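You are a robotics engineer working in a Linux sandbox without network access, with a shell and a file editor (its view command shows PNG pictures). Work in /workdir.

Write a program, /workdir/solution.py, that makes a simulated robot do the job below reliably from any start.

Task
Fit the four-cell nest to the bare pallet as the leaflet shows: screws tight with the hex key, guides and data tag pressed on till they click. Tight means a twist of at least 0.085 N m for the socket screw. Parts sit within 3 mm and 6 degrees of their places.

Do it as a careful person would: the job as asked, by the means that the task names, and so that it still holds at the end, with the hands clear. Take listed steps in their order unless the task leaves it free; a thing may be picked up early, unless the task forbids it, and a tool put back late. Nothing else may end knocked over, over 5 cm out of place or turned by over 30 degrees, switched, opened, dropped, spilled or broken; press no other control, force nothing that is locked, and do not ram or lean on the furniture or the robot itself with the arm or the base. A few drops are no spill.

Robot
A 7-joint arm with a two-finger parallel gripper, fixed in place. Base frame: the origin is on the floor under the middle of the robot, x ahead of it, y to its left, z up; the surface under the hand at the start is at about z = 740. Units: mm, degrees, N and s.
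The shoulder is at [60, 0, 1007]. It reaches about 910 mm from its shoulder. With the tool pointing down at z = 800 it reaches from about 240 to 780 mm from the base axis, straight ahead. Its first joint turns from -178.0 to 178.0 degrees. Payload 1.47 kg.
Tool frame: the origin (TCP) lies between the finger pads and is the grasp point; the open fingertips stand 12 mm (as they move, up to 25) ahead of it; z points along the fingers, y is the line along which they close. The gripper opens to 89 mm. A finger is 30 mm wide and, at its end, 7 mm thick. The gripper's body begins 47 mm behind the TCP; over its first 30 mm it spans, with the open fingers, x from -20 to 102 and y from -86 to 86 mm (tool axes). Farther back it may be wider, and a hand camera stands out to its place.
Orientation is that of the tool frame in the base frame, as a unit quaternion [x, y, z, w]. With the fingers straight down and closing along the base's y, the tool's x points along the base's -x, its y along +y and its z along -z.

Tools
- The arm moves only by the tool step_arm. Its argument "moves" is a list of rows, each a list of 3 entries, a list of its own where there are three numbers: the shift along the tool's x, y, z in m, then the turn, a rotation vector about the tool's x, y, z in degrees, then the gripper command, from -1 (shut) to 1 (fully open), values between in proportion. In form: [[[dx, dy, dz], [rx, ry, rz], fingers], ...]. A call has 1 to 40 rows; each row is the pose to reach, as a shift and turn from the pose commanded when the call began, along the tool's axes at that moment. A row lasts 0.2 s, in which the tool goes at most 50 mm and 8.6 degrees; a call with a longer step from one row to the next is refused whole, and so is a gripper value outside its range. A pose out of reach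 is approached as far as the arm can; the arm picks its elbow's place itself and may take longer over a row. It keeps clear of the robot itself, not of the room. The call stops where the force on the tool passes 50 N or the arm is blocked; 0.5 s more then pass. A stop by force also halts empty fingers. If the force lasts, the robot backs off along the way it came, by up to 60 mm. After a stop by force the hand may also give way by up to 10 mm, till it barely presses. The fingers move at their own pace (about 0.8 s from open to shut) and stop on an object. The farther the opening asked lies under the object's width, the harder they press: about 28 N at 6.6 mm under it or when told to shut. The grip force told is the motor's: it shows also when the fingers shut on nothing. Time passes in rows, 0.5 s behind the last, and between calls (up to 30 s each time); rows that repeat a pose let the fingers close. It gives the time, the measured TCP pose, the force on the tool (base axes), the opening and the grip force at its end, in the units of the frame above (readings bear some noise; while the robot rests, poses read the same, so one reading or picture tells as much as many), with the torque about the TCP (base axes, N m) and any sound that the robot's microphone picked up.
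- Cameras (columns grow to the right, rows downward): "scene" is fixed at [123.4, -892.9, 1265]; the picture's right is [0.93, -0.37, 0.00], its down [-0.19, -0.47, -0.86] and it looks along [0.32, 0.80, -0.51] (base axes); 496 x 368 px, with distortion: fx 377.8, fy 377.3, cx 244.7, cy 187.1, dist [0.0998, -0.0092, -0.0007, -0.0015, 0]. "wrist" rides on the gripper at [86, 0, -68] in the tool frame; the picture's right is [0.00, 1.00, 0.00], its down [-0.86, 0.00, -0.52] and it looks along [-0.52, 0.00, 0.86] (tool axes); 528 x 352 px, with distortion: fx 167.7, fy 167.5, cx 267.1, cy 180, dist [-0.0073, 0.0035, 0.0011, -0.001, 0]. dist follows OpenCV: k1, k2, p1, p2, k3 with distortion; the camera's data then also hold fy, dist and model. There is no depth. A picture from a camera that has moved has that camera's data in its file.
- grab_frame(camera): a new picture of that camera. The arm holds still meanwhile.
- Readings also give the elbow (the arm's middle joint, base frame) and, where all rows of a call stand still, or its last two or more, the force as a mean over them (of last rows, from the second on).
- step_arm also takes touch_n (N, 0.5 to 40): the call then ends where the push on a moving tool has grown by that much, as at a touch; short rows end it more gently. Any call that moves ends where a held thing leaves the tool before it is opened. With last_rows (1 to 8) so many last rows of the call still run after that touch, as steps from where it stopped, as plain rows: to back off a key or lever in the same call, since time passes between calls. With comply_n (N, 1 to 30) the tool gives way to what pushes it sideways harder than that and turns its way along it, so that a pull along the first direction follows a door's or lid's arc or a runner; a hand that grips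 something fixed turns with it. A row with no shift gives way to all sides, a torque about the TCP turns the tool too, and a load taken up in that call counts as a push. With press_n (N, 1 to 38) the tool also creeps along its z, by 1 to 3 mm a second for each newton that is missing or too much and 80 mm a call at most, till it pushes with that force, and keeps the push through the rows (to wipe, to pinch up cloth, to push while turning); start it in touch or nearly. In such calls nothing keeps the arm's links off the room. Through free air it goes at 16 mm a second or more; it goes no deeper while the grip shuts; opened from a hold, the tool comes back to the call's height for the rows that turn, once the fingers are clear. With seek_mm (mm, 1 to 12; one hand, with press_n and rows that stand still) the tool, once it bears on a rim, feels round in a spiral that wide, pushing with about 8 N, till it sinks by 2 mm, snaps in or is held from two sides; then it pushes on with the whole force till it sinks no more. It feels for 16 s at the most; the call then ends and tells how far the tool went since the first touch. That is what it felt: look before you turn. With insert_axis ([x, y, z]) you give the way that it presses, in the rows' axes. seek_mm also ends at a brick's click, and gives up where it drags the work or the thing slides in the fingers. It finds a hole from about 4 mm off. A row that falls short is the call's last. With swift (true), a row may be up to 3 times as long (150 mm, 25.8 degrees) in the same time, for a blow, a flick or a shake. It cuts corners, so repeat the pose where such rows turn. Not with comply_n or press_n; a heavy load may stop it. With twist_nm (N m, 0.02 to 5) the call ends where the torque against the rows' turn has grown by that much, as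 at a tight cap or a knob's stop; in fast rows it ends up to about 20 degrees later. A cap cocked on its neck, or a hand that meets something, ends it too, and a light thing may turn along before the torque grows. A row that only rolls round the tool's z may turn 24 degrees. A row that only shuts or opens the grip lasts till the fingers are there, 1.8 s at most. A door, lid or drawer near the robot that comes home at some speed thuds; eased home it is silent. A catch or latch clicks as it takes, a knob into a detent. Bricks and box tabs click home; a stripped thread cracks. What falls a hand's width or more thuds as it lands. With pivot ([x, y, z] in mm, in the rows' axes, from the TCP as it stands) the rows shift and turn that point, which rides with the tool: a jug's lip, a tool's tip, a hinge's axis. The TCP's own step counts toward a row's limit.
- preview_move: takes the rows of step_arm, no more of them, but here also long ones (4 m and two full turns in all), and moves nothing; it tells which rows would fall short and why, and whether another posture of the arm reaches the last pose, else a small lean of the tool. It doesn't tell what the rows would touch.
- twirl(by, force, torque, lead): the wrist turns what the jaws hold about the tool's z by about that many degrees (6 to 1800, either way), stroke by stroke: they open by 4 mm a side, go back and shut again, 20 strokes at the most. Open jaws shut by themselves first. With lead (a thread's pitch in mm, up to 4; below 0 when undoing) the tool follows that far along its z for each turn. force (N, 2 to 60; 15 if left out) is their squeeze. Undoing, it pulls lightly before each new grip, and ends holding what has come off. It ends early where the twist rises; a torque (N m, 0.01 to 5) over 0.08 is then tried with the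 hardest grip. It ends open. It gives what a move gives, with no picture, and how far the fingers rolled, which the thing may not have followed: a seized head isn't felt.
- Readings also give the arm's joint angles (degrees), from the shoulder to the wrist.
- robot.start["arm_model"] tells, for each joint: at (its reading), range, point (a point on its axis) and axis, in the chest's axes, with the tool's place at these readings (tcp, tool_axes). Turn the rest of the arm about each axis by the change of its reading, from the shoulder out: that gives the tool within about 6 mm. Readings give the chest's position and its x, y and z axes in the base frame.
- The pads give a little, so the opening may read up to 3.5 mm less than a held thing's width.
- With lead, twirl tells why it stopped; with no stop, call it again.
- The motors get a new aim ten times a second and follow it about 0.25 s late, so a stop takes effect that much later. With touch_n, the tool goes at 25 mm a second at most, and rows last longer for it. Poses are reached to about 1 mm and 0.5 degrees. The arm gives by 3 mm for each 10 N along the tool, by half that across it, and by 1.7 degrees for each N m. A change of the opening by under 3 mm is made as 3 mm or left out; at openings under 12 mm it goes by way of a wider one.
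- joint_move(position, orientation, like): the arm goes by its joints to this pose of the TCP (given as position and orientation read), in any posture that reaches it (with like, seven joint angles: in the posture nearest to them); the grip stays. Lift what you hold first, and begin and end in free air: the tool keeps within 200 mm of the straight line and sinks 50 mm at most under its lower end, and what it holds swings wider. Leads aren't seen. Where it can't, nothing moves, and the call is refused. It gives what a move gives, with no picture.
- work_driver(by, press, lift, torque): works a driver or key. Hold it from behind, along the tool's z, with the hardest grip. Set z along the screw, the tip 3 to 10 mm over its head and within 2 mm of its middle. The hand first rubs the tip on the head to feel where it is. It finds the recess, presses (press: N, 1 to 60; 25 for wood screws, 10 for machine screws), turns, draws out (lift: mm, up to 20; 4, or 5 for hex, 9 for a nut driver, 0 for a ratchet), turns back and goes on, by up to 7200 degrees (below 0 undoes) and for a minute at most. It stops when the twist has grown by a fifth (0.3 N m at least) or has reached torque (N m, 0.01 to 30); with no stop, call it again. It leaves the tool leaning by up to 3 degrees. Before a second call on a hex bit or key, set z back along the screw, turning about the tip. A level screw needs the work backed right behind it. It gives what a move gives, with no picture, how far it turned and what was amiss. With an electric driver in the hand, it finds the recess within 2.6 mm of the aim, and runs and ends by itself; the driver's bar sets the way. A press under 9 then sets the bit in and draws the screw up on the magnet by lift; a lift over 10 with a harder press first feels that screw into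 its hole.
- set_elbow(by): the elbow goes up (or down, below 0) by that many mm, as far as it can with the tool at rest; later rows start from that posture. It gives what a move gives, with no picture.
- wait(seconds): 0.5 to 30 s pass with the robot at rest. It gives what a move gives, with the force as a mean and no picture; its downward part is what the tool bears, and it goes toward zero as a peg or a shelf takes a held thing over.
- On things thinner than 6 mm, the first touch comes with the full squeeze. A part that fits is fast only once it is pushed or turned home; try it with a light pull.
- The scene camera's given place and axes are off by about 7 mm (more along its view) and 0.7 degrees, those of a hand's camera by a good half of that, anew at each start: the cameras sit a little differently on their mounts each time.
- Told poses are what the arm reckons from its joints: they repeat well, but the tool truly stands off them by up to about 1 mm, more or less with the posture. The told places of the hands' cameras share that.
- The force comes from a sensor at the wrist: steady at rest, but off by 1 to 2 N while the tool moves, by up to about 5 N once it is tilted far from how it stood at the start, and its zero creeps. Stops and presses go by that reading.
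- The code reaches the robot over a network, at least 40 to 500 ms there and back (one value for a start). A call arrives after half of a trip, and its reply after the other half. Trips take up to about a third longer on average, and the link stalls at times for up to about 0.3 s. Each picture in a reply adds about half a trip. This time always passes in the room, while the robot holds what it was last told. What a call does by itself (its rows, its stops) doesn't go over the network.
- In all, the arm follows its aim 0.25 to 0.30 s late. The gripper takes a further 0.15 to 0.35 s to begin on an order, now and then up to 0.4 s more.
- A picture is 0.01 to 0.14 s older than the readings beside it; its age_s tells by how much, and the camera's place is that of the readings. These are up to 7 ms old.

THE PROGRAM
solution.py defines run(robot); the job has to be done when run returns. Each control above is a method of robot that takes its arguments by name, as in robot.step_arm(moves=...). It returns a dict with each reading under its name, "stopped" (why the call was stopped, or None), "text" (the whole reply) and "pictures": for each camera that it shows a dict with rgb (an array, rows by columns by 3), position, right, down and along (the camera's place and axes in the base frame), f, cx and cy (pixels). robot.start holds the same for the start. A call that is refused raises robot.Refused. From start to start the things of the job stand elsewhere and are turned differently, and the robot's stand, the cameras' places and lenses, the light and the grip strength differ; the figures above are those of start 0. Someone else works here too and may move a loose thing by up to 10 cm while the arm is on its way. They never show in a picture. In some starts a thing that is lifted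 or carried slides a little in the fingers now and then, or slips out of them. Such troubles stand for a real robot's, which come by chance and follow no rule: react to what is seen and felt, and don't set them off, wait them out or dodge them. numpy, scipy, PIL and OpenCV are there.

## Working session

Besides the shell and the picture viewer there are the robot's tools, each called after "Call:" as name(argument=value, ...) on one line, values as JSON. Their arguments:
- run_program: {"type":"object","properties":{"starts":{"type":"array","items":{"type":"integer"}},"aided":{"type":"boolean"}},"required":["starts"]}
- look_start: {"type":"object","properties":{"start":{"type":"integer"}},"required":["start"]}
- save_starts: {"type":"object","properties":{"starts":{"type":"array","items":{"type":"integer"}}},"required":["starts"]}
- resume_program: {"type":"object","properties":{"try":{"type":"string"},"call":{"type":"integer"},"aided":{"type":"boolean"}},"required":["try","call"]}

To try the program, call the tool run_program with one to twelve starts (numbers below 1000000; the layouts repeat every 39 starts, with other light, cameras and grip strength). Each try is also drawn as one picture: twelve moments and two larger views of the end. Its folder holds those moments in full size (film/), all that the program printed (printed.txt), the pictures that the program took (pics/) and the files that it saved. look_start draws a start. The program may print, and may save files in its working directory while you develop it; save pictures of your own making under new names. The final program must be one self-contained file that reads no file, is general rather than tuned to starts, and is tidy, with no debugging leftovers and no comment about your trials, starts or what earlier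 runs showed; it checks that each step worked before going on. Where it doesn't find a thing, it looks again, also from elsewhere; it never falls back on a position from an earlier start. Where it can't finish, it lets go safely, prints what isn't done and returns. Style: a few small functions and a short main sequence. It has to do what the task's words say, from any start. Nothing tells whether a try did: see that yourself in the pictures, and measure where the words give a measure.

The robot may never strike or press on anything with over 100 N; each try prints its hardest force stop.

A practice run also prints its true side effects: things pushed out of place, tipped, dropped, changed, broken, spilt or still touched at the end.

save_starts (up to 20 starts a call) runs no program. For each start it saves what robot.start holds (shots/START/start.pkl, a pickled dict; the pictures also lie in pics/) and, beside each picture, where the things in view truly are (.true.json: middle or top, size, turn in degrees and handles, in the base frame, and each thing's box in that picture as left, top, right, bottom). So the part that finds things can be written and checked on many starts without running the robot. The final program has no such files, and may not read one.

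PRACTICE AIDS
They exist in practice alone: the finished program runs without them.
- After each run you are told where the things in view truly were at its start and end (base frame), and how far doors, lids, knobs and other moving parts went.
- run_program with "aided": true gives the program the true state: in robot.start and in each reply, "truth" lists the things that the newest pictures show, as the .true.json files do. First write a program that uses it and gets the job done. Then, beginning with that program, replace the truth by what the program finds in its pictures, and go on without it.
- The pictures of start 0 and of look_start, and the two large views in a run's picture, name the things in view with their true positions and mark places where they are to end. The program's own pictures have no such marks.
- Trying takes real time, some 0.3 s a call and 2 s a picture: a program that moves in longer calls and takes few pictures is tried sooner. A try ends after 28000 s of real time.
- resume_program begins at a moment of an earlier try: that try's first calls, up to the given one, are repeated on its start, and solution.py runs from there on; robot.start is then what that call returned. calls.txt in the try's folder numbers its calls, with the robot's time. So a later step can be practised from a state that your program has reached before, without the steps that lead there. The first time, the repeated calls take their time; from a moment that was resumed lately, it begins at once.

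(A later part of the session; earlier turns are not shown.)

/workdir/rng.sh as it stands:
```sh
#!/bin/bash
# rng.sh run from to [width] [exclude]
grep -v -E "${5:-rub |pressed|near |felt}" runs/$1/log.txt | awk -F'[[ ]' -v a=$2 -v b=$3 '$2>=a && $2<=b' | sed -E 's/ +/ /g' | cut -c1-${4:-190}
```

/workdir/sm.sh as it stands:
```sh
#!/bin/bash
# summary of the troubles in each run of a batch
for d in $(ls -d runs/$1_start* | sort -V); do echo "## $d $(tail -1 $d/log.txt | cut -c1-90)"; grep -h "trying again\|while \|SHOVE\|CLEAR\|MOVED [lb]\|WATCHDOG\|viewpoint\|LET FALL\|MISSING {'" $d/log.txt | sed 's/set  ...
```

Call:
run_program(starts=[134,136,139,142,156,160,161,162,163,164,165,166], aided=true)

```text
start 134: the program ran to its end; ended at 2227 s after 1127 calls; force stops 0; side effects: none; picture: runs/045_start134/film.png
truly, at the start (base frame, mm): nest rail middle [456.0, 337.0, 751.0], turned 169.0 degrees; stop post middle [296.0, -199.0, 756.0], turned 173.0 degrees; stop post middle [308.0, -267.0, 756.0], turned -56.0 degrees; nest rail middle [545.0, 210.0, 751.0], turned 17.0 degrees; stop post middle [311.0, -538.0, 756.0], turned 80.0 degrees; stop post middle [437.0, -458.0, 758.0], turned -51.0 degrees; coding peg middle [641.0, -504.0, 759.0], turned 117.0 degrees; side guide middle [305.0, -24.0, 760.0], turned -117.0 degrees; socket screw middle [372.0, -354.0, 744.0], turned 176.0 degrees; socket screw middle [303.0, -438.0, 744.0], turned -111.0 degrees; side guide middle [266.0, -368.0, 749.0], turned 20.0 degrees; socket screw middle [582.0, -418.0, 746.0], turned 41.0 degrees; socket screw middle [305.0, -493.0, 744.0], turned 161.0 degrees; data tag middle [327.0, -107.0, 748.0], turned -43.0 degrees; hex key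 middle [522.0, -485.0, 796.0], turned 0.0 degrees; bare pallet middle [492.0, -95.0, 761.0], turned -90.0 degrees
truly, at the end (base frame, mm): nest rail middle [537.0, -95.0, 781.0], turned 90.0 degrees; stop post middle [447.0, -166.0, 796.0], turned 160.0 degrees; stop post middle [537.0, -24.0, 796.0], turned -55.0 degrees; nest rail middle [447.0, -95.0, 781.0], turned -90.0 degrees; stop post middle [537.0, -167.0, 796.0], turned 169.0 degrees; stop post middle [448.0, -24.0, 796.0], turned -54.0 degrees; coding peg middle [452.0, -275.0, 777.0], turned 86.0 degrees; side guide middle [579.0, -95.0, 790.0], turned 90.0 degrees; side guide middle [406.0, -95.0, 790.0], turned -90.0 degrees; hex key middle [522.0, -485.0, 796.0], turned -180.0 degrees; bare pallet middle [492.0, -95.0, 761.0], turned -90.0 degrees; leaflet middle [777.0, -177.0, 873.0], turned -78.0 degrees; prismatic cell middle [532.0, -808.0, 793.0], turned -90.0 degrees

start 136: the program ran to its end; ended at 1708 s after 967 calls; force stops 0; side effects: none; picture: runs/045_start136/film.png
truly, at the start (base frame, mm): nest rail middle [551.0, 416.0, 751.0], turned 173.0 degrees; stop post middle [327.0, -59.0, 756.0], turned -111.0 degrees; stop post middle [395.0, -269.0, 756.0], turned 71.0 degrees; nest rail middle [492.0, 534.0, 751.0], turned -30.0 degrees; stop post middle [338.0, -287.0, 756.0], turned 58.0 degrees; stop post middle [652.0, -144.0, 756.0], turned -99.0 degrees; coding peg middle [357.0, -139.0, 759.0], turned -155.0 degrees; side guide middle [488.0, -145.0, 760.0], turned -1.0 degrees; socket screw middle [359.0, -90.0, 744.0], turned -95.0 degrees; socket screw middle [549.0, -182.0, 760.0], turned -40.0 degrees; side guide middle [340.0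, -202.0, 749.0], turned -179.0 degrees; socket screw middle [539.0, -361.0, 744.0], turned 14.0 degrees; socket screw middle [399.0, -159.0, 744.0], turned 170.0 degrees; data tag middle [367.0, -3.0, 748.0], turned 57.0 degrees; bare pallet middle [542.0, 105.0, 761.0], turned -90.0 degrees
truly, at the end (base frame, mm): nest rail middle [587.0, 106.0, 781.0], turned 90.0 degrees; stop post middle [497.0, 176.0, 796.0], turned -130.0 degrees; stop post middle [587.0, 177.0, 796.0], turned 85.0 degrees; nest rail middle [497.0, 105.0, 781.0], turned -90.0 degrees; stop post middle [497.0, 34.0, 796.0], turned 73.0 degrees; stop post middle [587.0, 34.0, 796.0], turned -73.0 degrees; coding peg middle [502.0, -74.0, 777.0], turned -165.0 degrees; side guide middle [629.0, 105.0, 790.0], turned 90.0 degrees; socket screw middle [497.0, -3.0, 781.0], turned 48.0 degrees; side guide middle [456.0, 105.0, 790.0], turned 90.0 degrees; data tag middle [542.0, 285.0, 778.0], turned 27.0 degrees; hex key middle [573.0, -285.0, 796.0], turned 0.0 degrees; bare pallet middle [542.0, 105.0, 761.0], turned -90.0 degrees; leaflet middle [848.0, 92.0, 873.0], turned -88.0 degrees; prismatic cell middle [582.0, -608.0, 793.0], turned -90.0 degrees

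start 139: the program ran to its end; ended at 1557 s after 924 calls; force stops 0; side effects: none; picture: runs/045_start139/film.png
truly, at the start (base frame, mm): nest rail middle [623.0, 290.0, 751.0], turned 5.0 degrees; stop post middle [293.0, -312.0, 756.0], turned 121.0 degrees; stop post middle [325.0, -95.0, 756.0], turned 88.0 degrees; nest rail middle [391.0, 355.0, 751.0], turned -177.0 degrees; stop post middle [311.0, -455.0, 756.0], turned -88.0 degrees; stop post middle [389.0, -261.0, 760.0], turned 145.0 degrees; coding peg middle [331.0, -252.0, 759.0], turned -6.0 degrees; side guide middle [325.0, 29.0, 749.0], turned 97.0 degrees; socket screw middle [463.0, -476.0, 744.0], turned -57.0 degrees; socket screw middle [333.0, -394.0, 744.0], turned -68.0 degrees; side guide middle [315.0, -154.0, 749.0], turned 166.0 degrees; socket screw middle [583.0, -284.0, 746.0], turned -15.0 degrees; socket screw middle [387.0, -371.0, 748.0], turned -94.0 degrees; data tag middle [284.0, 232.0, 748.0], turned 172.0 degrees; hex key middle [522.0, -385.0, 796.0], turned 0.0 degrees; bare pallet middle [492.0, 5.0, 761.0], turned -90.0 degrees
truly, at the end (base frame, mm): nest rail middle [447.0, 6.0, 781.0], turned -90.0 degrees; stop post middle [447.0, -65.0, 796.0], turned 135.0 degrees; stop post middle [537.0, 76.0, 796.0], turned 165.0 degrees; nest rail middle [537.0, 5.0, 781.0], turned 90.0 degrees; stop post middle [447.0, 76.0, 796.0], turned 2.0 degrees; stop post middle [538.0, -66.0, 796.0], turned 156.0 degrees; coding peg middle [452.0, -174.0, 777.0], turned -5.0 degrees; side guide middle [406.0, 5.0, 790.0], turned -90.0 degrees; side guide middle [579.0, 5.0, 790.0], turned 90.0 degrees; data tag middle [492.0, 185.0,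 778.0], turned -173.0 degrees; hex key middle [522.0, -385.0, 796.0], turned 0.0 degrees; bare pallet middle [492.0, 5.0, 761.0], turned -90.0 degrees; leaflet middle [783.0, -63.0, 873.0], turned -103.0 degrees; prismatic cell middle [532.0, -708.0, 793.0], turned -90.0 degrees

start 142: the program ran to its end; ended at 3801 s after 1849 calls; force stops 0; side effects: bench parts dish on the floor; bench parts dish was pushed out of place; pa key is still touched; picture: runs/045_start142/film.png
truly, at the start (base frame, mm): nest rail middle [457.0, 269.0, 751.0], turned 5.0 degrees; stop post middle [629.0, -219.0, 756.0], turned -13.0 degrees; stop post middle [245.0, -194.0, 756.0], turned 84.0 degrees; nest rail middle [480.0, 406.0, 751.0], turned -19.0 degrees; stop post middle [253.0, -343.0, 756.0], turned -52.0 degrees; stop post middle [496.0, -257.0, 760.0], turned -15.0 degrees; coding peg middle [660.0, -285.0, 759.0], turned 167.0 degrees; side guide middle [264.0, 270.0, 749.0], turned 92.0 degrees; socket screw middle [377.0, -499.0, 744.0], turned -62.0 degrees; socket screw middle [267.0, -393.0, 744.0], turned 160.0 degrees; side guide middle [260.0, -100.0, 749.0], turned 136.0 degrees; socket screw middle [300.0, -459.0, 744.0], turned -159.0 degrees; socket screw middle [595.0, -48.0, 744.0], turned -42.0 degrees; data tag middle [248.0, 101.0, 748.0], turned 173.0 degrees; bare pallet middle [442.0, 5.0, 761.0], turned -90.0 degrees; hex key middle [472.0, -385.0, 796.0], turned 0.0 degrees
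truly, at the end (base frame, mm): nest rail middle [391.0, 5.0, 781.0], turned -89.0 degrees; stop post middle [615.0, -235.0, 748.0], turned -41.0 degrees; stop post middle [245.0, -194.0, 756.0], turned 84.0 degrees; nest rail middle [480.0, 7.0, 781.0], turned -88.0 degrees; stop post middle [253.0, -343.0, 756.0], turned -52.0 degrees; stop post middle [496.0, -257.0, 760.0], turned -15.0 degrees; coding peg middle [731.0, -333.0, 750.0], turned -60.0 degrees; side guide middle [264.0, 270.0, 749.0], turned 92.0 degrees; socket screw middle [388.0, 113.0, 786.0], turned -102.0 degrees; socket screw middle [393.0, -103.0, 786.0], turned -73.0 degrees; side guide middle [260.0, -100.0, 749.0], turned 136.0 degrees; socket screw middle [478.0, 115.0, 786.0], turned -45.0 degrees; socket screw middle [483.0, -101.0, 781.0], turned 97.0 degrees; data tag middle [248.0, 101.0, 748.0], turned 173.0 degrees; hex key middle [487.0, -103.0, 859.0], turned -34.0 degrees; bare pallet middle [435.0, 6.0, 761.0], turned -89.0 degrees

start 156: the program ran to its end; ended at 1999 s after 946 calls; force stops 0; side effects: none; picture: runs/045_start156/film.png
truly, at the start (base frame, mm): nest rail middle [519.0, 174.0, 751.0], turned 4.0 degrees; stop post middle [311.0, -234.0, 756.0], turned 119.0 degrees; stop post middle [311.0, -291.0, 756.0], turned -89.0 degrees; nest rail middle [512.0, 317.0, 751.0], turned -4.0 degrees; stop post middle [657.0, -139.0, 756.0], turned 44.0 degrees; stop post middle [456.0, -456.0, 760.0], turned -85.0 degrees; coding peg middle [340.0, -381.0, 759.0], turned -109.0 degrees; side guide middle [317.0, 158.0, 749.0], turned -61.0 degrees; socket screw middle [729.0, -316.0, 744.0], turned 1.0 degrees; socket screw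 middle [492.0, -517.0, 748.0], turned -168.0 degrees; side guide middle [310.0, -96.0, 749.0], turned 179.0 degrees; socket screw middle [314.0, -510.0, 744.0], turned -126.0 degrees; socket screw middle [312.0, -330.0, 744.0], turned 171.0 degrees; data tag middle [321.0, 8.0, 748.0], turned 53.0 degrees; hex key middle [522.0, -485.0, 796.0], turned 0.0 degrees; bare pallet middle [492.0, -95.0, 761.0], turned -90.0 degrees
truly, at the end (base frame, mm): nest rail middle [447.0, -95.0, 781.0], turned -90.0 degrees; stop post middle [447.0, -166.0, 796.0], turned 71.0 degrees; nest rail middle [537.0, -95.0, 781.0], turned -90.0 degrees; stop post middle [538.0, -166.0, 796.0], turned -34.0 degrees; coding peg middle [452.0, -275.0, 777.0], turned -81.0 degrees; side guide middle [406.0, -95.0, 790.0], turned -90.0 degrees; socket screw middle [447.0, -203.0, 781.0], turned 30.0 degrees; side guide middle [579.0, -95.0, 790.0], turned -90.0 degrees; socket screw middle [537.0, -203.0, 781.0], turned 62.0 degrees; hex key middle [522.0, -485.0, 796.0], turned 1.0 degrees; prismatic cell middle [532.0, -808.0, 793.0], turned -90.0 degrees; bridge busbar middle [407.0, -815.0, 750.0], turned -94.0 degrees; prismatic cell middle [532.0, -866.0, 793.0], turned -90.0 degrees; bare pallet middle [492.0, -95.0, 761.0], turned -90.0 degrees; bridge busbar middle [407.0, -900.0, 750.0], turned -91.0 degrees

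start 160: the program ran to its end; ended at 2170 s after 1305 calls; force stops 0; side effects: none; picture: runs/045_start160/film.png
truly, at the start (base frame, mm): nest rail middle [106.0, 660.0, 751.0], turned 46.0 degrees; stop post middle [396.0, 172.0, 756.0], turned 43.0 degrees; stop post middle [389.0, 212.0, 756.0], turned -145.0 degrees; nest rail middle [37.0, 747.0, 751.0], turned 27.0 degrees; stop post middle [432.0, 114.0, 756.0], turned -80.0 degrees; stop post middle [470.0, 87.0, 756.0], turned 43.0 degrees; coding peg middle [711.0, 198.0, 759.0], turned 126.0 degrees; side guide middle [142.0, 460.0, 749.0], turned 0.0 degrees; socket screw middle [455.0, 140.0, 744.0], turned -138.0 degrees; socket screw middle [459.0, 240.0, 746.0], turned 59.0 degrees; side guide middle [299.0, 273.0, 749.0], turned 71.0 degrees; socket screw middle [551.0, 192.0, 748.0], turned 43.0 degrees; socket screw middle [754.0, 379.0, 744.0], turned -67.0 degrees; data tag middle [52.0, 501.0, 748.0], turned 146.0 degrees; bare pallet middle [344.0, 493.0, 761.0], turned -45.0 degrees
truly, at the end (base frame, mm): nest rail middle [376.0, 525.0, 781.0], turned -45.0 degrees; stop post middle [262.0, 511.0, 796.0], turned 89.0 degrees; stop post middle [326.0, 575.0, 796.0], turned -140.0 degrees; nest rail middle [312.0, 461.0, 781.0], turned -45.0 degrees; stop post middle [363.0, 411.0, 796.0], turned -77.0 degrees; stop post middle [426.0, 474.0, 796.0], turned 40.0 degrees; coding peg middle [444.0, 337.0, 777.0], turned -170.0 degrees; side guide middle [406.0, 554.0, 790.0], turned 135.0 degrees; side guide middle [283.0, 432.0, 790.0], turned 135.0 degrees; socket screw middle [453.0, 448.0, 781.0], turned 46.0 degrees; data tag middle [217.0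, 620.0, 778.0], turned 166.0 degrees; hex key middle [641.0, 238.0, 796.0], turned -135.0 degrees; bare pallet middle [344.0, 493.0, 761.0], turned -45.0 degrees; prismatic cell middle [877.0, 17.0, 793.0], turned -45.0 degrees; bridge busbar middle [793.0, -76.0, 750.0], turned -49.0 degrees

start 161: the program ran to its end; ended at 1865 s after 1060 calls; force stops 0; side effects: none; picture: runs/045_start161/film.png
truly, at the start (base frame, mm): nest rail middle [509.0, 320.0, 751.0], turned -4.0 degrees; stop post middle [603.0, -209.0, 756.0], turned -103.0 degrees; stop post middle [272.0, -198.0, 756.0], turned 6.0 degrees; nest rail middle [474.0, 432.0, 751.0], turned 28.0 degrees; stop post middle [336.0, -247.0, 760.0], turned 165.0 degrees; stop post middle [283.0, -137.0, 756.0], turned 175.0 degrees; coding peg middle [247.0, 60.0, 759.0], turned -5.0 degrees; side guide middle [269.0, 266.0, 749.0], turned 119.0 degrees; socket screw middle [282.0, -235.0, 744.0], turned 123.0 degrees; socket screw middle [534.0, -246.0, 746.0], turned 102.0 degrees; side guide middle [228.0, -16.0, 749.0], turned -118.0 degrees; socket screw middle [466.0, -383.0, 746.0], turned -36.0 degrees; socket screw middle [670.0, -226.0, 744.0], turned -8.0 degrees; data tag middle [201.0, -97.0, 748.0], turned 53.0 degrees; bare pallet middle [442.0, 55.0, 761.0], turned -90.0 degrees; leaflet middle [733.0, 24.0, 873.0], turned -91.0 degrees
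truly, at the end (base frame, mm): nest rail middle [487.0, 55.0, 781.0], turned -90.0 degrees; stop post middle [397.0, 126.0, 796.0], turned 100.0 degrees; stop post middle [487.0, 126.0, 796.0], turned 21.0 degrees; nest rail middle [397.0, 55.0, 781.0], turned 90.0 degrees; stop post middle [487.0, -16.0, 796.0], turned -126.0 degrees; stop post middle [397.0, -16.0, 796.0], turned 167.0 degrees; coding peg middle [402.0, -125.0, 777.0], turned -5.0 degrees; side guide middle [356.0, 55.0, 790.0], turned -90.0 degrees; socket screw middle [487.0, -53.0, 781.0], turned 35.0 degrees; side guide middle [529.0, 55.0, 790.0], turned -90.0 degrees; socket screw middle [397.0, -53.0, 781.0], turned 88.0 degrees; data tag middle [442.0, 235.0, 778.0], turned 48.0 degrees; hex key middle [474.0, -335.0, 796.0], turned 180.0 degrees; bare pallet middle [442.0, 55.0, 761.0], turned -90.0 degrees; leaflet middle [733.0, 24.0, 873.0], turned -91.0 degrees; prismatic cell middle [482.0, -658.0, 793.0], turned -90.0 degrees

start 162: the program ran to its end; ended at 1662 s after 991 calls; force stops 0; side effects: none; picture: runs/045_start162/film.png
truly, at the start (base frame, mm): nest rail middle [142.0, 550.0, 751.0], turned 43.0 degrees; stop post middle [447.0, 68.0, 756.0], turned 150.0 degrees; stop post middle [490.0, 53.0, 756.0], turned -170.0 degrees; nest rail middle [148.0, 712.0, 751.0], turned -113.0 degrees; stop post middle [546.0, 458.0, 756.0], turned -28.0 degrees; stop post middle [717.0, 53.0, 756.0], turned -167.0 degrees; coding peg middle [506.0, -30.0, 759.0], turned 175.0 degrees; side guide middle [202.0, 318.0, 749.0], turned -45.0 degrees; socket screw middle [384.0, 105.0, 744.0], turned -132.0 degrees; side guide middle [347.0,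 176.0, 749.0], turned 122.0 degrees; socket screw middle [468.0, -2.0, 744.0], turned -144.0 degrees; socket screw middle [601.0, 17.0, 748.0], turned 132.0 degrees; data tag middle [105.0, 398.0, 748.0], turned -28.0 degrees; bare pallet middle [380.0, 387.0, 761.0], turned -45.0 degrees; leaflet middle [614.0, 588.0, 873.0], turned -49.0 degrees
truly, at the end (base frame, mm): nest rail middle [412.0, 419.0, 781.0], turned -45.0 degrees; stop post middle [462.0, 368.0, 796.0], turned 153.0 degrees; stop post middle [398.0, 305.0, 796.0], turned -156.0 degrees; nest rail middle [348.0, 355.0, 781.0], turned 135.0 degrees; stop post middle [361.0, 469.0, 796.0], turned -32.0 degrees; stop post middle [298.0, 405.0, 796.0], turned -63.0 degrees; coding peg middle [479.0, 231.0, 777.0], turned -171.0 degrees; side guide middle [319.0, 326.0, 790.0], turned 135.0 degrees; side guide middle [441.0, 448.0, 790.0], turned 135.0 degrees; socket screw middle [488.0, 342.0, 781.0], turned -98.0 degrees; data tag middle [253.0, 514.0, 778.0], turned -11.0 degrees; hex key middle [678.0, 133.0, 796.0], turned -135.0 degrees; bare pallet middle [380.0, 387.0, 761.0], turned -45.0 degrees; prismatic cell middle [912.0, -89.0, 793.0], turned -45.0 degrees; bridge busbar middle [829.0, -182.0, 750.0], turned -49.0 degrees

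start 163: the program ran to its end; ended at 1403 s after 813 calls; force stops 0; side effects: none; picture: runs/045_start163/film.png
truly, at the start (base frame, mm): nest rail middle [213.0, 598.0, 751.0], turned 47.0 degrees; stop post middle [499.0, 2.0, 756.0], turned 180.0 degrees; stop post middle [495.0, 485.0, 756.0], turned -65.0 degrees; nest rail middle [87.0, 605.0, 751.0], turned -153.0 degrees; stop post middle [741.0, 247.0, 756.0], turned 116.0 degrees; stop post middle [380.0, 146.0, 756.0], turned -143.0 degrees; coding peg middle [518.0, -36.0, 759.0], turned -54.0 degrees; side guide middle [301.0, 234.0, 749.0], turned 133.0 degrees; socket screw middle [792.0, 199.0, 744.0], turned 91.0 degrees; socket screw middle [492.0, 58.0, 744.0], turned 171.0 degrees; side guide middle [406.0, 81.0, 749.0], turned 149.0 degrees; socket screw middle [349.0, 188.0, 744.0], turned -43.0 degrees; socket screw middle [654.0, -10.0, 744.0], turned -124.0 degrees; data tag middle [218.0, 319.0, 748.0], turned 78.0 degrees; bare pallet middle [380.0, 387.0, 761.0], turned -45.0 degrees
truly, at the end (base frame, mm): nest rail middle [348.0, 355.0, 781.0], turned -45.0 degrees; stop post middle [462.0, 368.0, 796.0], turned -127.0 degrees; nest rail middle [412.0, 419.0, 781.0], turned 135.0 degrees; coding peg middle [479.0, 231.0, 777.0], turned 2.0 degrees; side guide middle [319.0, 326.0, 790.0], turned -45.0 degrees; socket screw middle [488.0, 342.0, 781.0], turned 90.0 degrees; side guide middle [441.0, 448.0, 790.0], turned 135.0 degrees; hex key middle [676.0, 131.0, 796.0], turned 45.0 degrees; bare pallet middle [380.0, 387.0, 761.0], turned -45.0 degrees; prismatic cell middle [912.0, -89.0, 793.0], turned -45.0 degrees; bridge busbar middle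 [829.0, -182.0, 750.0], turned -49.0 degrees

start 164: the program ran to its end; ended at 1602 s after 985 calls; force stops 0; side effects: none; picture: runs/045_start164/film.png
truly, at the start (base frame, mm): nest rail middle [203.0, 573.0, 751.0], turned 47.0 degrees; stop post middle [793.0, 354.0, 756.0], turned 45.0 degrees; stop post middle [475.0, 128.0, 756.0], turned 88.0 degrees; nest rail middle [122.0, 663.0, 751.0], turned -150.0 degrees; stop post middle [720.0, 52.0, 760.0], turned 35.0 degrees; stop post middle [380.0, 201.0, 756.0], turned -8.0 degrees; coding peg middle [448.0, 158.0, 759.0], turned -42.0 degrees; side guide middle [332.0, 250.0, 749.0], turned 158.0 degrees; socket screw middle [520.0, 94.0, 744.0], turned -178.0 degrees; socket screw middle [771.0, 62.0, 744.0], turned -89.0 degrees; side guide middle [571.0, 24.0, 749.0], turned -140.0 degrees; socket screw middle [614.0, 438.0, 744.0], turned 16.0 degrees; socket screw middle [695.0, 89.0, 748.0], turned -54.0 degrees; data tag middle [256.0, 317.0, 748.0], turned 100.0 degrees; bare pallet middle [450.0, 387.0, 761.0], turned -45.0 degrees
truly, at the end (base frame, mm): nest rail middle [419.0, 355.0, 781.0], turned -45.0 degrees; stop post middle [368.0, 405.0, 796.0], turned 117.0 degrees; nest rail middle [482.0, 419.0, 781.0], turned 135.0 degrees; stop post middle [533.0, 369.0, 796.0], turned 50.0 degrees; stop post middle [469.0, 305.0, 796.0], turned 25.0 degrees; coding peg middle [549.0, 231.0, 777.0], turned -14.0 degrees; side guide middle [389.0, 326.0, 790.0], turned 135.0 degrees; socket screw middle [559.0, 342.0, 781.0], turned 2.0 degrees; side guide middle [512.0, 448.0, 790.0], turned -45.0 degrees; data tag middle [323.0, 514.0, 778.0], turned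 54.0 degrees; hex key middle [747.0, 133.0, 796.0], turned -135.0 degrees; bare pallet middle [450.0, 387.0, 761.0], turned -45.0 degrees; prismatic cell middle [983.0, -89.0, 793.0], turned -45.0 degrees; bridge busbar middle [899.0, -182.0, 750.0], turned -49.0 degrees

start 165: the program crashed; ended at 1541 s after 3459 calls; force stops 0; side effects: none; picture: runs/045_start165/film.png
truly, at the start (base frame, mm): nest rail middle [101.0, 523.0, 751.0], turned -138.0 degrees; stop post middle [639.0, 337.0, 756.0], turned -91.0 degrees; stop post middle [661.0, -10.0, 748.0], turned 44.0 degrees; nest rail middle [136.0, 728.0, 751.0], turned 9.0 degrees; stop post middle [420.0, 90.0, 756.0], turned 127.0 degrees; stop post middle [743.0, 150.0, 756.0], turned 114.0 degrees; coding peg middle [777.0, 176.0, 759.0], turned -67.0 degrees; side guide middle [291.0, 231.0, 760.0], turned -66.0 degrees; socket screw middle [665.0, 276.0, 744.0], turned -29.0 degrees; socket screw middle [492.0, 37.0, 744.0], turned -42.0 degrees; side guide middle [353.0, 144.0, 749.0], turned 38.0 degrees; socket screw middle [442.0, 58.0, 744.0], turned 178.0 degrees; socket screw middle [594.0, 92.0, 748.0], turned 144.0 degrees; data tag middle [163.0, 359.0, 748.0], turned -64.0 degrees; bare pallet middle [380.0, 387.0, 761.0], turned -45.0 degrees
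truly, at the end (base frame, mm): nest rail middle [412.0, 418.0, 781.0], turned 135.0 degrees; stop post middle [639.0, 337.0, 756.0], turned -91.0 degrees; stop post middle [661.0, -10.0, 748.0], turned 44.0 degrees; nest rail middle [348.0, 355.0, 781.0], turned -45.0 degrees; stop post middle [420.0, 90.0, 756.0], turned 127.0 degrees; stop post middle [743.0, 150.0, 756.0], turned 114.0 degrees; coding peg middle [777.0, 176.0, 759.0], turned -67.0 degrees; side guide middle [291.0, 231.0, 760.0], turned -66.0 degrees; socket screw middle [488.0, 342.0, 786.0], turned -102.0 degrees; side guide middle [353.0, 144.0, 749.0], turned 38.0 degrees; socket screw middle [442.0, 58.0, 744.0], turned 178.0 degrees; socket screw middle [594.0, 92.0, 748.0], turned 144.0 degrees; data tag middle [163.0, 359.0, 748.0], turned -64.0 degrees
olution.py", line 1062, in swing
    return self.swing(joints, goal)
           ~~~~~~~~~~^^^^^^^^^^^^^^
  File "solution.py", line 1062, in swing
    return self.swing(joints, goal)
           ~~~~~~~~~~^^^^^^^^^^^^^^
  File "solution.py", line 1062, in swing
    return self.swing(joints, goal)
           ~~~~~~~~~~^^^^^^^^^^^^^^
  [Previous line repeated 2 more times]
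  File "solution.py", line 1061, in swing
    self.swing((self.joints + joints) / 2)
    ~~~~~~~~~~^^^^^^^^^^^^^^^^^^^^^^^^^^^^
  File "solution.py", line 1060, in swing
    return self.move(goal)
           ~~~~~~~~~^^^^^^
  File "solution.py", line 967, in move
    stopped = self.call('step_arm', moves=rows, **({'touch_n': touch} if touch else {}))
  File "solution.py", line 2338, in g
    r=f(self,*a,**k)
  File "solution.py", line 938, in call
    stopped = self.take(getattr(self.robot, control)(**arguments))
                        ~~~~~~~~~~~~~~~~~~~~~~~~~~~~^^^^^^^^^^^^^
  File "solution.py", line 2298, in g
    r=f(**k); s.note(r); DEV['calls']+=1
    ~~~~~~~~~^^^^^^^^^^^^^^^^^^^^^^^^^^^^^^^^^^^^^^^^^^^^^^^^^^^^^^^^^^^^^^^^^^^^^^^^^^^^^^^^^^^^
    for chunk in iterable:
                 ^^^^^^^^
    yield from _iterencode_dict(o, _current_indent_level)
    yield from chunks
    yield from chunks
    yield from chunks
    yield from chunks
    yield buf + _floatstr(value)
                ~~~~~~~~~^^^^^^^
RecursionError: maximum recursion depth exceeded

start 166: the program ran to its end; ended at 2066 s after 1206 calls; force stops 0; side effects: none; picture: runs/045_start166/film.png
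truly, at the start (base frame, mm): nest rail middle [520.0, 338.0, 751.0], turned -3.0 degrees; stop post middle [638.0, -266.0, 756.0], turned 102.0 degrees; stop post middle [349.0, -212.0, 756.0], turned -134.0 degrees; nest rail middle [487.0, 470.0, 751.0], turned 134.0 degrees; stop post middle [389.0, -383.0, 756.0], turned 132.0 degrees; stop post middle [365.0, -249.0, 756.0], turned 170.0 degrees; coding peg middle [690.0, -199.0, 759.0], turned 91.0 degrees; side guide middle [313.0, 107.0, 749.0], turned 17.0 degrees; socket screw middle [412.0, -197.0, 746.0], turned 66.0 degrees; socket screw middle [295.0, -228.0, 744.0], turned 131.0 degrees; side guide middle [317.0, -114.0, 749.0], turned -77.0 degrees; socket screw middle [330.0, -14.0, 744.0], turned -105.0 degrees; socket screw middle [711.0, -254.0, 744.0], turned -174.0 degrees; data tag middle [321.0, 230.0, 748.0], turned -111.0 degrees; bare pallet middle [492.0, 55.0, 761.0], turned -90.0 degrees
truly, at the end (base frame, mm): nest rail middle [537.0, 55.0, 781.0], turned -90.0 degrees; stop post middle [447.0, 126.0, 796.0], turned 34.0 degrees; nest rail middle [447.0, 55.0, 781.0], turned 90.0 degrees; stop post middle [537.0, 126.0, 796.0], turned -104.0 degrees; stop post middle [447.0, -16.0, 796.0], turned -117.0 degrees; coding peg middle [452.0, -125.0, 777.0], turned 152.0 degrees; side guide middle [406.0, 55.0, 790.0], turned 90.0 degrees; socket screw middle [447.0, -53.0, 781.0], turned 42.0 degrees; data tag middle [492.0, 235.0, 778.0], turned -92.0 degrees; hex key middle [523.0, -335.0, 796.0], turned 180.0 degrees; bare pallet middle [492.0, 55.0, 761.0], turned -90.0 degrees; prismatic cell middle [532.0, -658.0, 793.0], turned -90.0 degrees
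```

```bash
cd /workdir; ./sm.sh 045 30 | cut -c1-150 | grep -A32 "start142\|start165" | head -80; ./rng.sh 045_start165 150 260 200 | head -50
```

```text
## runs/045_start142 [1849 3801s] WATCHDOG
  [83 136s] LET FALL rail [428.  59. 851.] tilt 0
  [83 136s] it slipped out of the fingers
  [106 166s] LET FALL rail [396.   9. 843.] tilt 15
  [106 166s] it slipped out of the fingers
  [167 259s] LET FALL screw [474. -88. 851.] tilt 11
  [167 259s] it slipped out of the fingers
  [191 301s] LET FALL screw [ 337. -444.  913.] tilt 19
  [191 301s] it slipped out of the fingers
  [309 472s] LET FALL screw [ 519. -133.  842.] tilt -3
  [309 472s] it slipped out of the fingers
      x2
  [396 600s] the hex key seems to have moved
  [408 627s]     MOVED leaflet [758.0, -18.0, 873.0] -89.0 -> [748.0, -14.0, 873.0] -92.0 0
  [409 629s]     MOVED leaflet [748.0, -14.0, 873.0] -92.0 -> [731.0, -7.0, 873.0] -96.0 0
  [410 630s]     MOVED leaflet [731.0, -7.0, 873.0] -96.0 -> [727.0, 40.0, 873.0] -99.0 0
  [411 631s]     MOVED leaflet [727.0, 40.0, 873.0] -99.0 -> [728.0, 101.0, 873.0] -102.0 0
  [412 632s]     MOVED leaflet [728.0, 101.0, 873.0] -102.0 -> [720.0, 158.0, 873.0] -106.0 0
  [413 633s]     MOVED leaflet [720.0, 158.0, 873.0] -106.0 -> [701.0, 212.0, 885.0] -107.0 9
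  [414 634s]     MOVED leaflet [701.0, 212.0, 885.0] -107.0 -> [622.0, 278.0, 895.0] -90.0 16
  [415 635s]     MOVED leaflet [622.0, 278.0, 895.0] -90.0 -> [598.0, 325.0, 900.0] -90.0 25
  [416 636s]     MOVED leaflet [598.0, 325.0, 900.0] -90.0 -> [584.0, 347.0, 902.0] -90.0 31
  [417 637s]     MOVED bare pallet [442.0, 5.0, 761.0] -90.0 -> [436.0, 5.0, 761.0] -89.0 0
  [417 637s]     MOVED leaflet [584.0, 347.0, 902.0] -90.0 -> [569.0, 374.0, 902.0] -92.0 35
  [418 638s]     MOVED leaflet [569.0, 374.0, 902.0] -92.0 -> [573.0, 396.0, 902.0] -91.0 33
  [419 638s]     MOVED leaflet [573.0, 396.0, 902.0] -91.0 -> [468.0, 407.0, 772.0] -85.0 119
  [423 646s]     MOVED leaflet [468.0, 408.0, 772.0] -85.0 -> [445.0, 460.0, 760.0] -89.0 120
  [425 649s]     MOVED leaflet [445.0, 460.0, 760.0] -89.0 -> [439.0, 490.0, 760.0] -90.0 120
  [427 654s]     MOVED leaflet [439.0, 490.0, 760.0] -90.0 -> [461.0, 465.0, 760.0] -79.0 120
  [428 654s]     MOVED leaflet [461.0, 465.0, 760.0] -79.0 -> [463.0, 471.0, 760.0] -77.0 120
  [431 658s]     MOVED leaflet [463.0, 471.0, 760.0] -77.0 -> [463.0, 473.0, 760.0] -77.0 120
## runs/045_start156 [945 1996s] the nest is fitted
  [500 1124s] LET FALL side guide [577. -94. 840.] tilt 0
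--
## runs/045_start165 [218 351s] LOOK FOR {'screw': 1} view 55
  [30 44s] MISSING {'screw': 1}
  [46 86s] LET FALL rail [232. 507. 843.] tilt 0
  [46 86s] it slipped out of the fingers
  [127 204s] LET FALL screw [661. 246. 838.] tilt -34
  [127 204s] it slipped out of the fingers
  [214 340s] it is no longer where it was seen
## runs/045_start166 [1205 2064s] the nest is fitted
  [48 86s] LET FALL rail [539. 353. 826.] tilt 0
  [48 86s] it slipped out of the fingers
  [74 129s] LET FALL rail [536.  56. 842.] tilt 0
  [74 129s] it slipped out of the fingers
      x2
  [302 499s] LET FALL screw [668.  59. 877.] tilt -13
  [302 499s] it slipped out of the fingers
  [382 632s] the key has shifted in the fingers
  [416 684s] LET FALL hex key [ 549. -218.  914.] tilt 0
  [416 684s] it slipped out of the fingers
  [473 772s] LET FALL hex key [ 537. -274.  905.] tilt -1
  [473 772s] it slipped out of the fingers
  [601 1010s] the key has shifted in the fingers
  [806 1433s] it slipped out of the fingers
  [853 1511s] the side guide seems to have moved
  [906 1589s] the side guide does not go in
  [1031 1784s] it slipped out of the fingers
[151 247s] hold screw true-est [-0.21 -0.26 0.75] tilt 1 0.1 yaw -104.0 90.0 ('in tool', array([ 0.3, -0.2, -0.8]))
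[151 247s] inhand fit 38 [-0.3 0.2 0.3] [ 0.2 -0.1 -0. ] 0.66 tilt -37
[158 255s] DONE screw true-est [-0.06 -0.19 -0.24] tilt 0 0.0 yaw -102.0 -45.0 
[158 255s] === advance screw [-108. 45. 16.]
[162 264s] take screw [228. 31. -26.] m0.87 cost 5.6 w 34 41 tilts 0 0 to [150. 85. 4.] view 42
[170 278s] width 34.0
[180 296s] take screw [151. 85. 4.] m0.84 cost 4.7 w 10 25 tilts 18 -68 to [-108. 45. 31.] view 45
[188 308s] width 9.6
[196 317s] hold screw true-est [-0.03 -0.14 -0.28] tilt 1 0.2 yaw -15.0 150.1 ('in tool', array([-0.3, -0.1, 0.1]))
[196 317s] inhand fit 46 [-0.4 0.2 1.5] [ 1.3 -2.8 -0. ] 0.85 tilt -67
[203 325s] DONE screw true-est [-0.2 0.2 -0.24] tilt 0 0.0 yaw -16.0 -45.0 
[203 325s] === advance screw [108. -45. 16.]
[208 334s] LOOK FOR {'screw': 1} view 50
[214 340s] still missing {}
[214 340s] trying again: it is no longer where it was seen
[218 351s] LOOK FOR {'screw': 1} view 55
```

View /workdir/runs/045_start142/film.png

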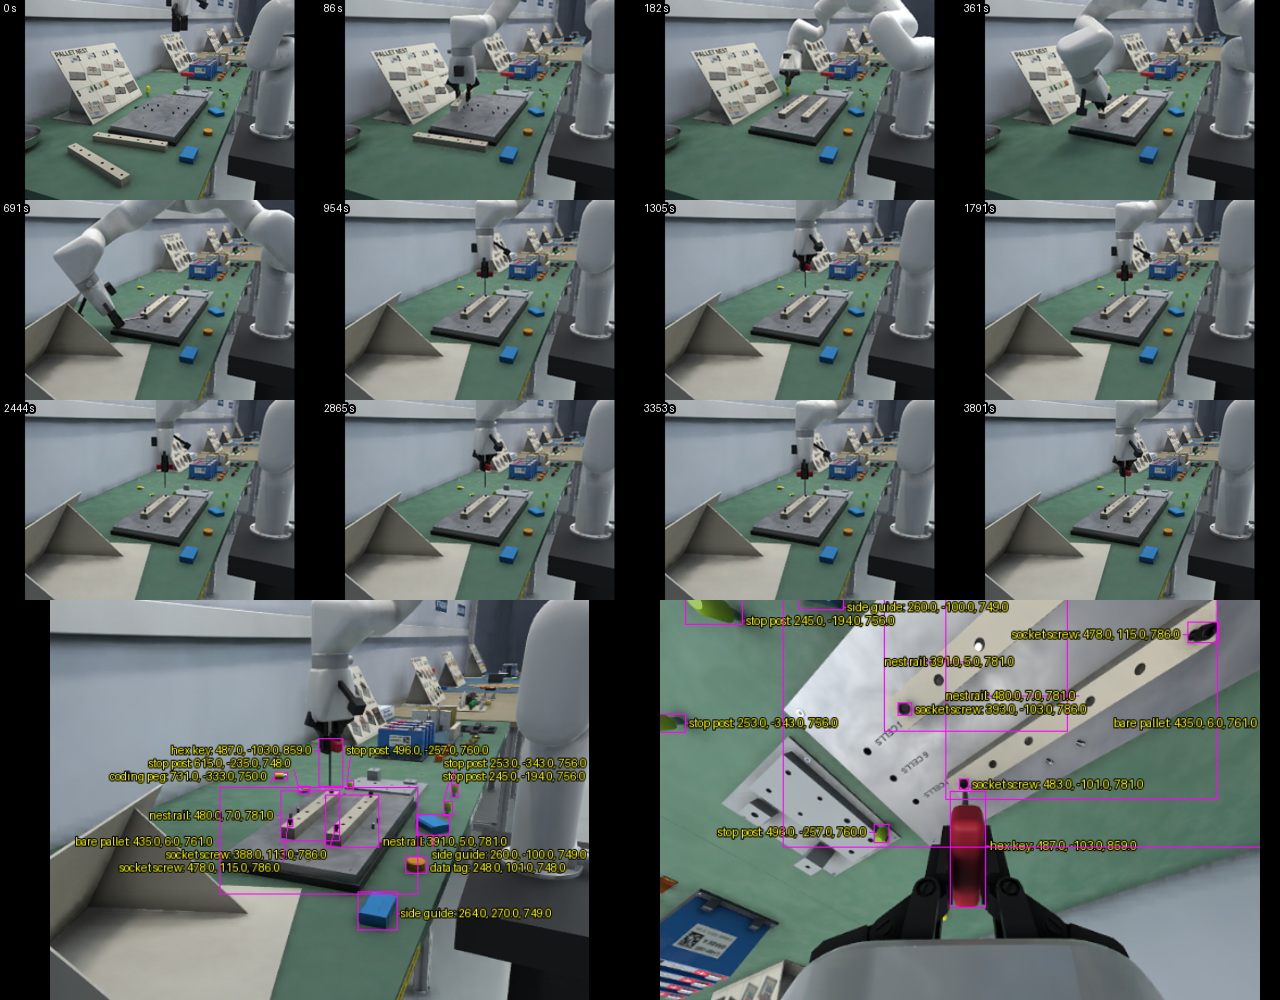

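```bash
cd /workdir && ps aux | grep -E "mc.py|python" | head; grep -c . mc_a.txt; grep STUCK mc_a.txt | head -20; wc -l src/*.py; cat src/f_arm.py
```

```text
agent    14922  0.0  0.0   4324  2652 ?        S    06:17   0:00 grep -E mc.py|python
320
24 042_start116 STUCK stop post [43, -79, 8] z [-0.0, -1.0, 0.0] x [1.0, -0.0, 0.0] 26 stage:a tagw32c2 TROUBLE:there is no way to take the stop post 2
45 043_start102 STUCK rail [-44, 139, -16] z [-0.0, -1.0, 0.0] x [1.0, -0.0, 0.0] 128 PUSH[63, 0] PUSH[33, 0] PUSH[27, 0] PUSH[27, 0] PUSH[27, 0] PUSH[27, 0] PUSH[14, -6] PUSH[-27, 0] 30
121 043_start119 STUCK stop post [-41, -67, 8] z [-1.0, -0.0, 0.0] x [0.0, -1.0, 0.0] 37 PUSH[15, 0] PUSH[15, 0] TROUBLE:there is no way to take the stop post 3
245 042_start86 STUCK rail [-95, -138, -16] z [0.0, -1.0, 0.0] x [1.0, 0.0, 0.0] 72 PUSH[27, 0] PUSH[27, 0] PUSH[27, 0] PUSH[27, 0] PUSH[27, 0] PUSH[27, 0] PUSH[27, 0] PUSH[27, 0] 30
297 042_start102 STUCK screw [384, 6, -22] z [-1.0, 0.1, 0.1] x [-0.1, -1.0, 0.0] 40 PUSH[-14, 6] TROUBLE:there is no way to take the screw 2
319 042_start113 STUCK rail [-39, 3, 11] z [0.0, 0.0, 1.0] x [1.0, 0.0, 0.0] 93 stage:railw28c6 stage:railw28c5 stage:railw28c5 stage:railw28c5 stage:railw28c5 stage:railw28c5 stage:railw28c5 stage:railw28c5 30
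   173 src/a_geometry.py
   162 src/b_models.py
    69 src/c_kinematics.py
   161 src/d_camera.py
   329 src/e_finding.py
   193 src/f_arm.py
   178 src/g_station.py
   275 src/h_planning.py
   153 src/i_stock.py
   200 src/j_handling.py
   358 src/k_job.py
    25 src/z_main.py
  2276 total
# ---------------------------------------------------------------- moving the arm

GIVE = 0.3              # mm by which the arm gives to each newton along the tool
CARRYING_LEG = 70.0     # mm; the arm gathers little speed on so short a way
DETOURS = [apply(turn(Z * side), (aside, 0, up)) for up in (50, 110, 180, 260)
           for aside, side in [(0, 0)] + [(up * 0.7, side) for side in range(0, 360, 60)]]


class Dropped(Trouble):
    """The held thing has left the fingers."""


class Refused(Trouble):
    """The robot would not make a move."""


class Arm:
    """The robot, moved by poses in the base frame."""

    def __init__(self, robot):
        self.robot = robot
        self.model = Kinematics(robot.start)
        self.clicks = 0
        self.take(robot.start)
        self.aim = self.tool
        self.opening = FULL_OPENING
        self.load = None        # the held part, with its pose in the tool's frame
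        self.held_width = 0.0
        self.mount = inverse(self.tool) @ View(robot.start['pictures']['wrist'], self.width, self.tool).told
        self.correction = np.eye(4)

    def take(self, reply):
        self.tool = pose(reply['position'], Rotation.from_quat(reply['orientation']).as_matrix())
        self.joints = np.array(reply['joint angles'], float)
        self.width = reply['width']
        self.force = np.array(reply['wrist_force'], float)
        self.twist = reply['moment'][2]
        self.clicks += any(line.startswith('heard') and ('snap' in line or 'click' in line) for line in reply['text'].split('\n'))
        return reply['stopped']

    def call(self, control, **arguments):
        """Run one of the robot's controls; returns why it stopped, or None."""
        try:
            stopped = self.take(getattr(self.robot, control)(**arguments))
        except self.robot.Refused as refusal:
            raise Refused(f'{control} was refused: {refusal}') from None
        if stopped:
            self.aim = self.tool
        if self.load is not None and (self.width < 1.5 or 'left the tool' in str(stopped)):
            self.load = None
            raise Dropped('it slipped out of the fingers')
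        return stopped

    def row(self, goal):
        return [(apply(inverse(self.aim), goal[:3, 3]) / 1000).tolist(), rotation_between(self.aim, goal).tolist(),
                float(np.clip(2 * self.opening / FULL_OPENING - 1, -1, 1))]

    def rows(self, goals, stride):
        rows, last = [], self.aim
        for goal in goals:
            spin = rotation_between(last, goal)
            count = int(max(distance(goal[:3, 3], last[:3, 3]) / stride, np.linalg.norm(spin) / 8)) + 1
            for part in np.arange(1, count + 1) / count:
                place = last[:3, 3] + part * (goal[:3, 3] - last[:3, 3])
                rows.append(self.row(pose(place, (last @ turn(spin * part))[:3, :3])))
            last = goal
        return rows

    def move(self, *goals, stride=40.0, touch=None):
        """Go through the goals on straight lines. Returns False where it stopped at a touch."""
        rows = self.rows(goals, stride)
        self.aim = goals[-1]
        stopped = self.call('step_arm', moves=rows, **({'touch_n': touch} if touch else {}))
        if stopped and 'as much as was asked' not in stopped:
            raise Trouble(f'the arm stopped: {stopped}')
        return not stopped

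    def away(self, tool, height):
        """The pose from which the hand comes down to the tool pose, and to which it leaves it."""
        return backed(tool, height) if self.load is None else raised(tool, height)

    def rise(self, height, stride=40.0):
        self.move(self.away(self.aim, height), stride=stride)

    def grip(self, opening):
        self.opening = opening
        self.call('step_arm', moves=[self.row(self.aim)])

    def press(self, force, seconds=1.0, **options):
        self.rub([self.aim] * round(seconds * 5), force, **options)

    def rub(self, tools, force, **options):
        """Go through the tool poses, one a row, while pushing straight down with a force; below zero it pulls."""
        stopped = self.call('step_arm', moves=[self.row(tool) for tool in tools], press_n=abs(force),
                            insert_axis=(-np.sign(force) * Z @ self.aim[:3, :3]).tolist(), **options)
        if stopped or 'seek_mm' in options:
            self.aim = self.tool
        else:
            self.aim = raised(tools[-1], self.tool[2, 3] - GIVE * force - tools[-1][2, 3])
        return stopped

    def look(self):
        picture = self.robot.grab_frame(camera='wrist')['pictures']['wrist']
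        return View(picture, self.width, self.tool).locate(self.mount, self.correction)

    def body(self, *openings):
        """The hand and its load; with openings, the room that the fingers take while they move between those."""
        openings = openings or [self.width]
        hand = hand_boxes(min(openings), max(openings))
        return hand if self.load is None else hand + self.load.boxes()

    def clearance(self, q, obstacles, *openings):
        """How far hand, load and wrist keep from the obstacles in each posture."""
        return np.minimum(self.body(*openings).at(self.model.forward(q)[0]).gap(obstacles),
                          self.model.wrist_boxes(q).gap(obstacles))

    def free_above(self, tool, joints, obstacles, opening):
        """How far above the tool pose the hand has room to swing and to take the opening, and the posture there."""
        heights = np.arange(0, 121, 10.0)
        q, strain = self.model.solve([self.away(tool, height) for height in heights], joints)
        q[0], strain[0] = joints, 0
        passing = self.clearance(q, obstacles, opening)
        open_way = np.logical_and.accumulate(np.isfinite(strain) & (passing > min(passing[0], 2) - 1))
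        room = self.clearance(q, obstacles, self.width, opening)
        i = np.where(open_way, np.minimum(room, 12) - heights / 100, -np.inf).argmax()
        return heights[i], q[i]

    def route(self, joints, obstacles):
        """Postures that lead to the given one, round the obstacles."""
        ends = np.array([self.joints, joints])
        margin = min(16.0, self.clearance(ends, obstacles).min() - 3)

        def is_clear(a, b):
            return self.clearance(np.linspace(a, b, int(np.abs(b - a).max() / 3) + 4), obstacles).min() >= margin

        if is_clear(*ends):
            return [joints]
        detours = []
        for end, tool in zip(ends, self.model.forward(ends)[0]):
            q, strain = self.model.solve([pose(shift) @ tool for shift in DETOURS], end)
            detours.append([(0, end)] + [(np.linalg.norm(shift) + 40 * cost, stop) for shift, stop, cost
                                         in zip(DETOURS, q, strain) if np.isfinite(cost) and is_clear(end, stop)])
        for (first, a), (second, b) in sorted(itertools.product(*detours), key=lambda way: way[0][0] + way[1][0])[:300]:
            if is_clear(a, b):
                return [stop for length, stop in ((first, a), (second, b)) if length] + [joints]
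        raise Trouble('there is no clear way')

    def swing(self, joints, goal=None):
        """Go by the joints; in legs where the tool would swing far out or sink, or has to go gently with a load."""
        tools = self.model.forward(np.linspace(self.joints, joints, 13))[0]
        places = tools[:, :3, 3]
        legs = 1 if self.load is None else int(distance(places[1:], places[:-1]).sum() / CARRYING_LEG) + 1
        if (distance(places, np.linspace(places[0], places[-1], 13)).max() > 120
                or places[:, 2].min() < places[[0, -1], 2].min() - 30):
            legs = max(legs, 2)
        if legs > 1:
            self.swing(self.joints + (joints - self.joints) / legs)
            return self.swing(joints, goal)
        self.aim = tools[-1] if goal is None else goal
        try:
            stopped = self.call('joint_move', position=self.aim[:3, 3].tolist(), like=joints.tolist(),
                                orientation=Rotation.from_matrix(self.aim[:3, :3]).as_quat().tolist())
        except Refused:
            goal, self.aim = self.aim, self.tool
            if np.abs(joints - self.joints).max() < 20:
                return self.move(goal)
            self.swing((self.joints + joints) / 2)
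            return self.swing(joints, goal)
        if stopped:
            raise Trouble(f'the arm stopped: {stopped}')

    def travel(self, goal, obstacles, joints=None, opening=None):
        """Go to the goal round the obstacles. The fingers take the opening before the last stretch."""
        if joints is None:
            (joints,), (strain,) = self.model.solve(goal)
            if not np.isfinite(strain):
                raise Trouble('the pose is out of reach')
        arrival, joints = self.free_above(goal, joints, obstacles, self.width if opening is None else opening)
        if self.clearance(joints[None], obstacles, self.width, self.width if opening is None else opening)[0] < -1:
            raise Trouble('there is no room for the hand')
        departure, _ = self.free_above(self.aim, self.joints, obstacles, self.width)
        if departure > 0:
            self.rise(departure, stride=20)
        *over, _ = self.route(joints, obstacles)
        for stop in over:
            self.swing(stop)
        self.swing(joints, self.away(goal, arrival))
        if opening is not None:
            self.grip(opening)
        if arrival > 0:
            self.move(goal, stride=20)
```

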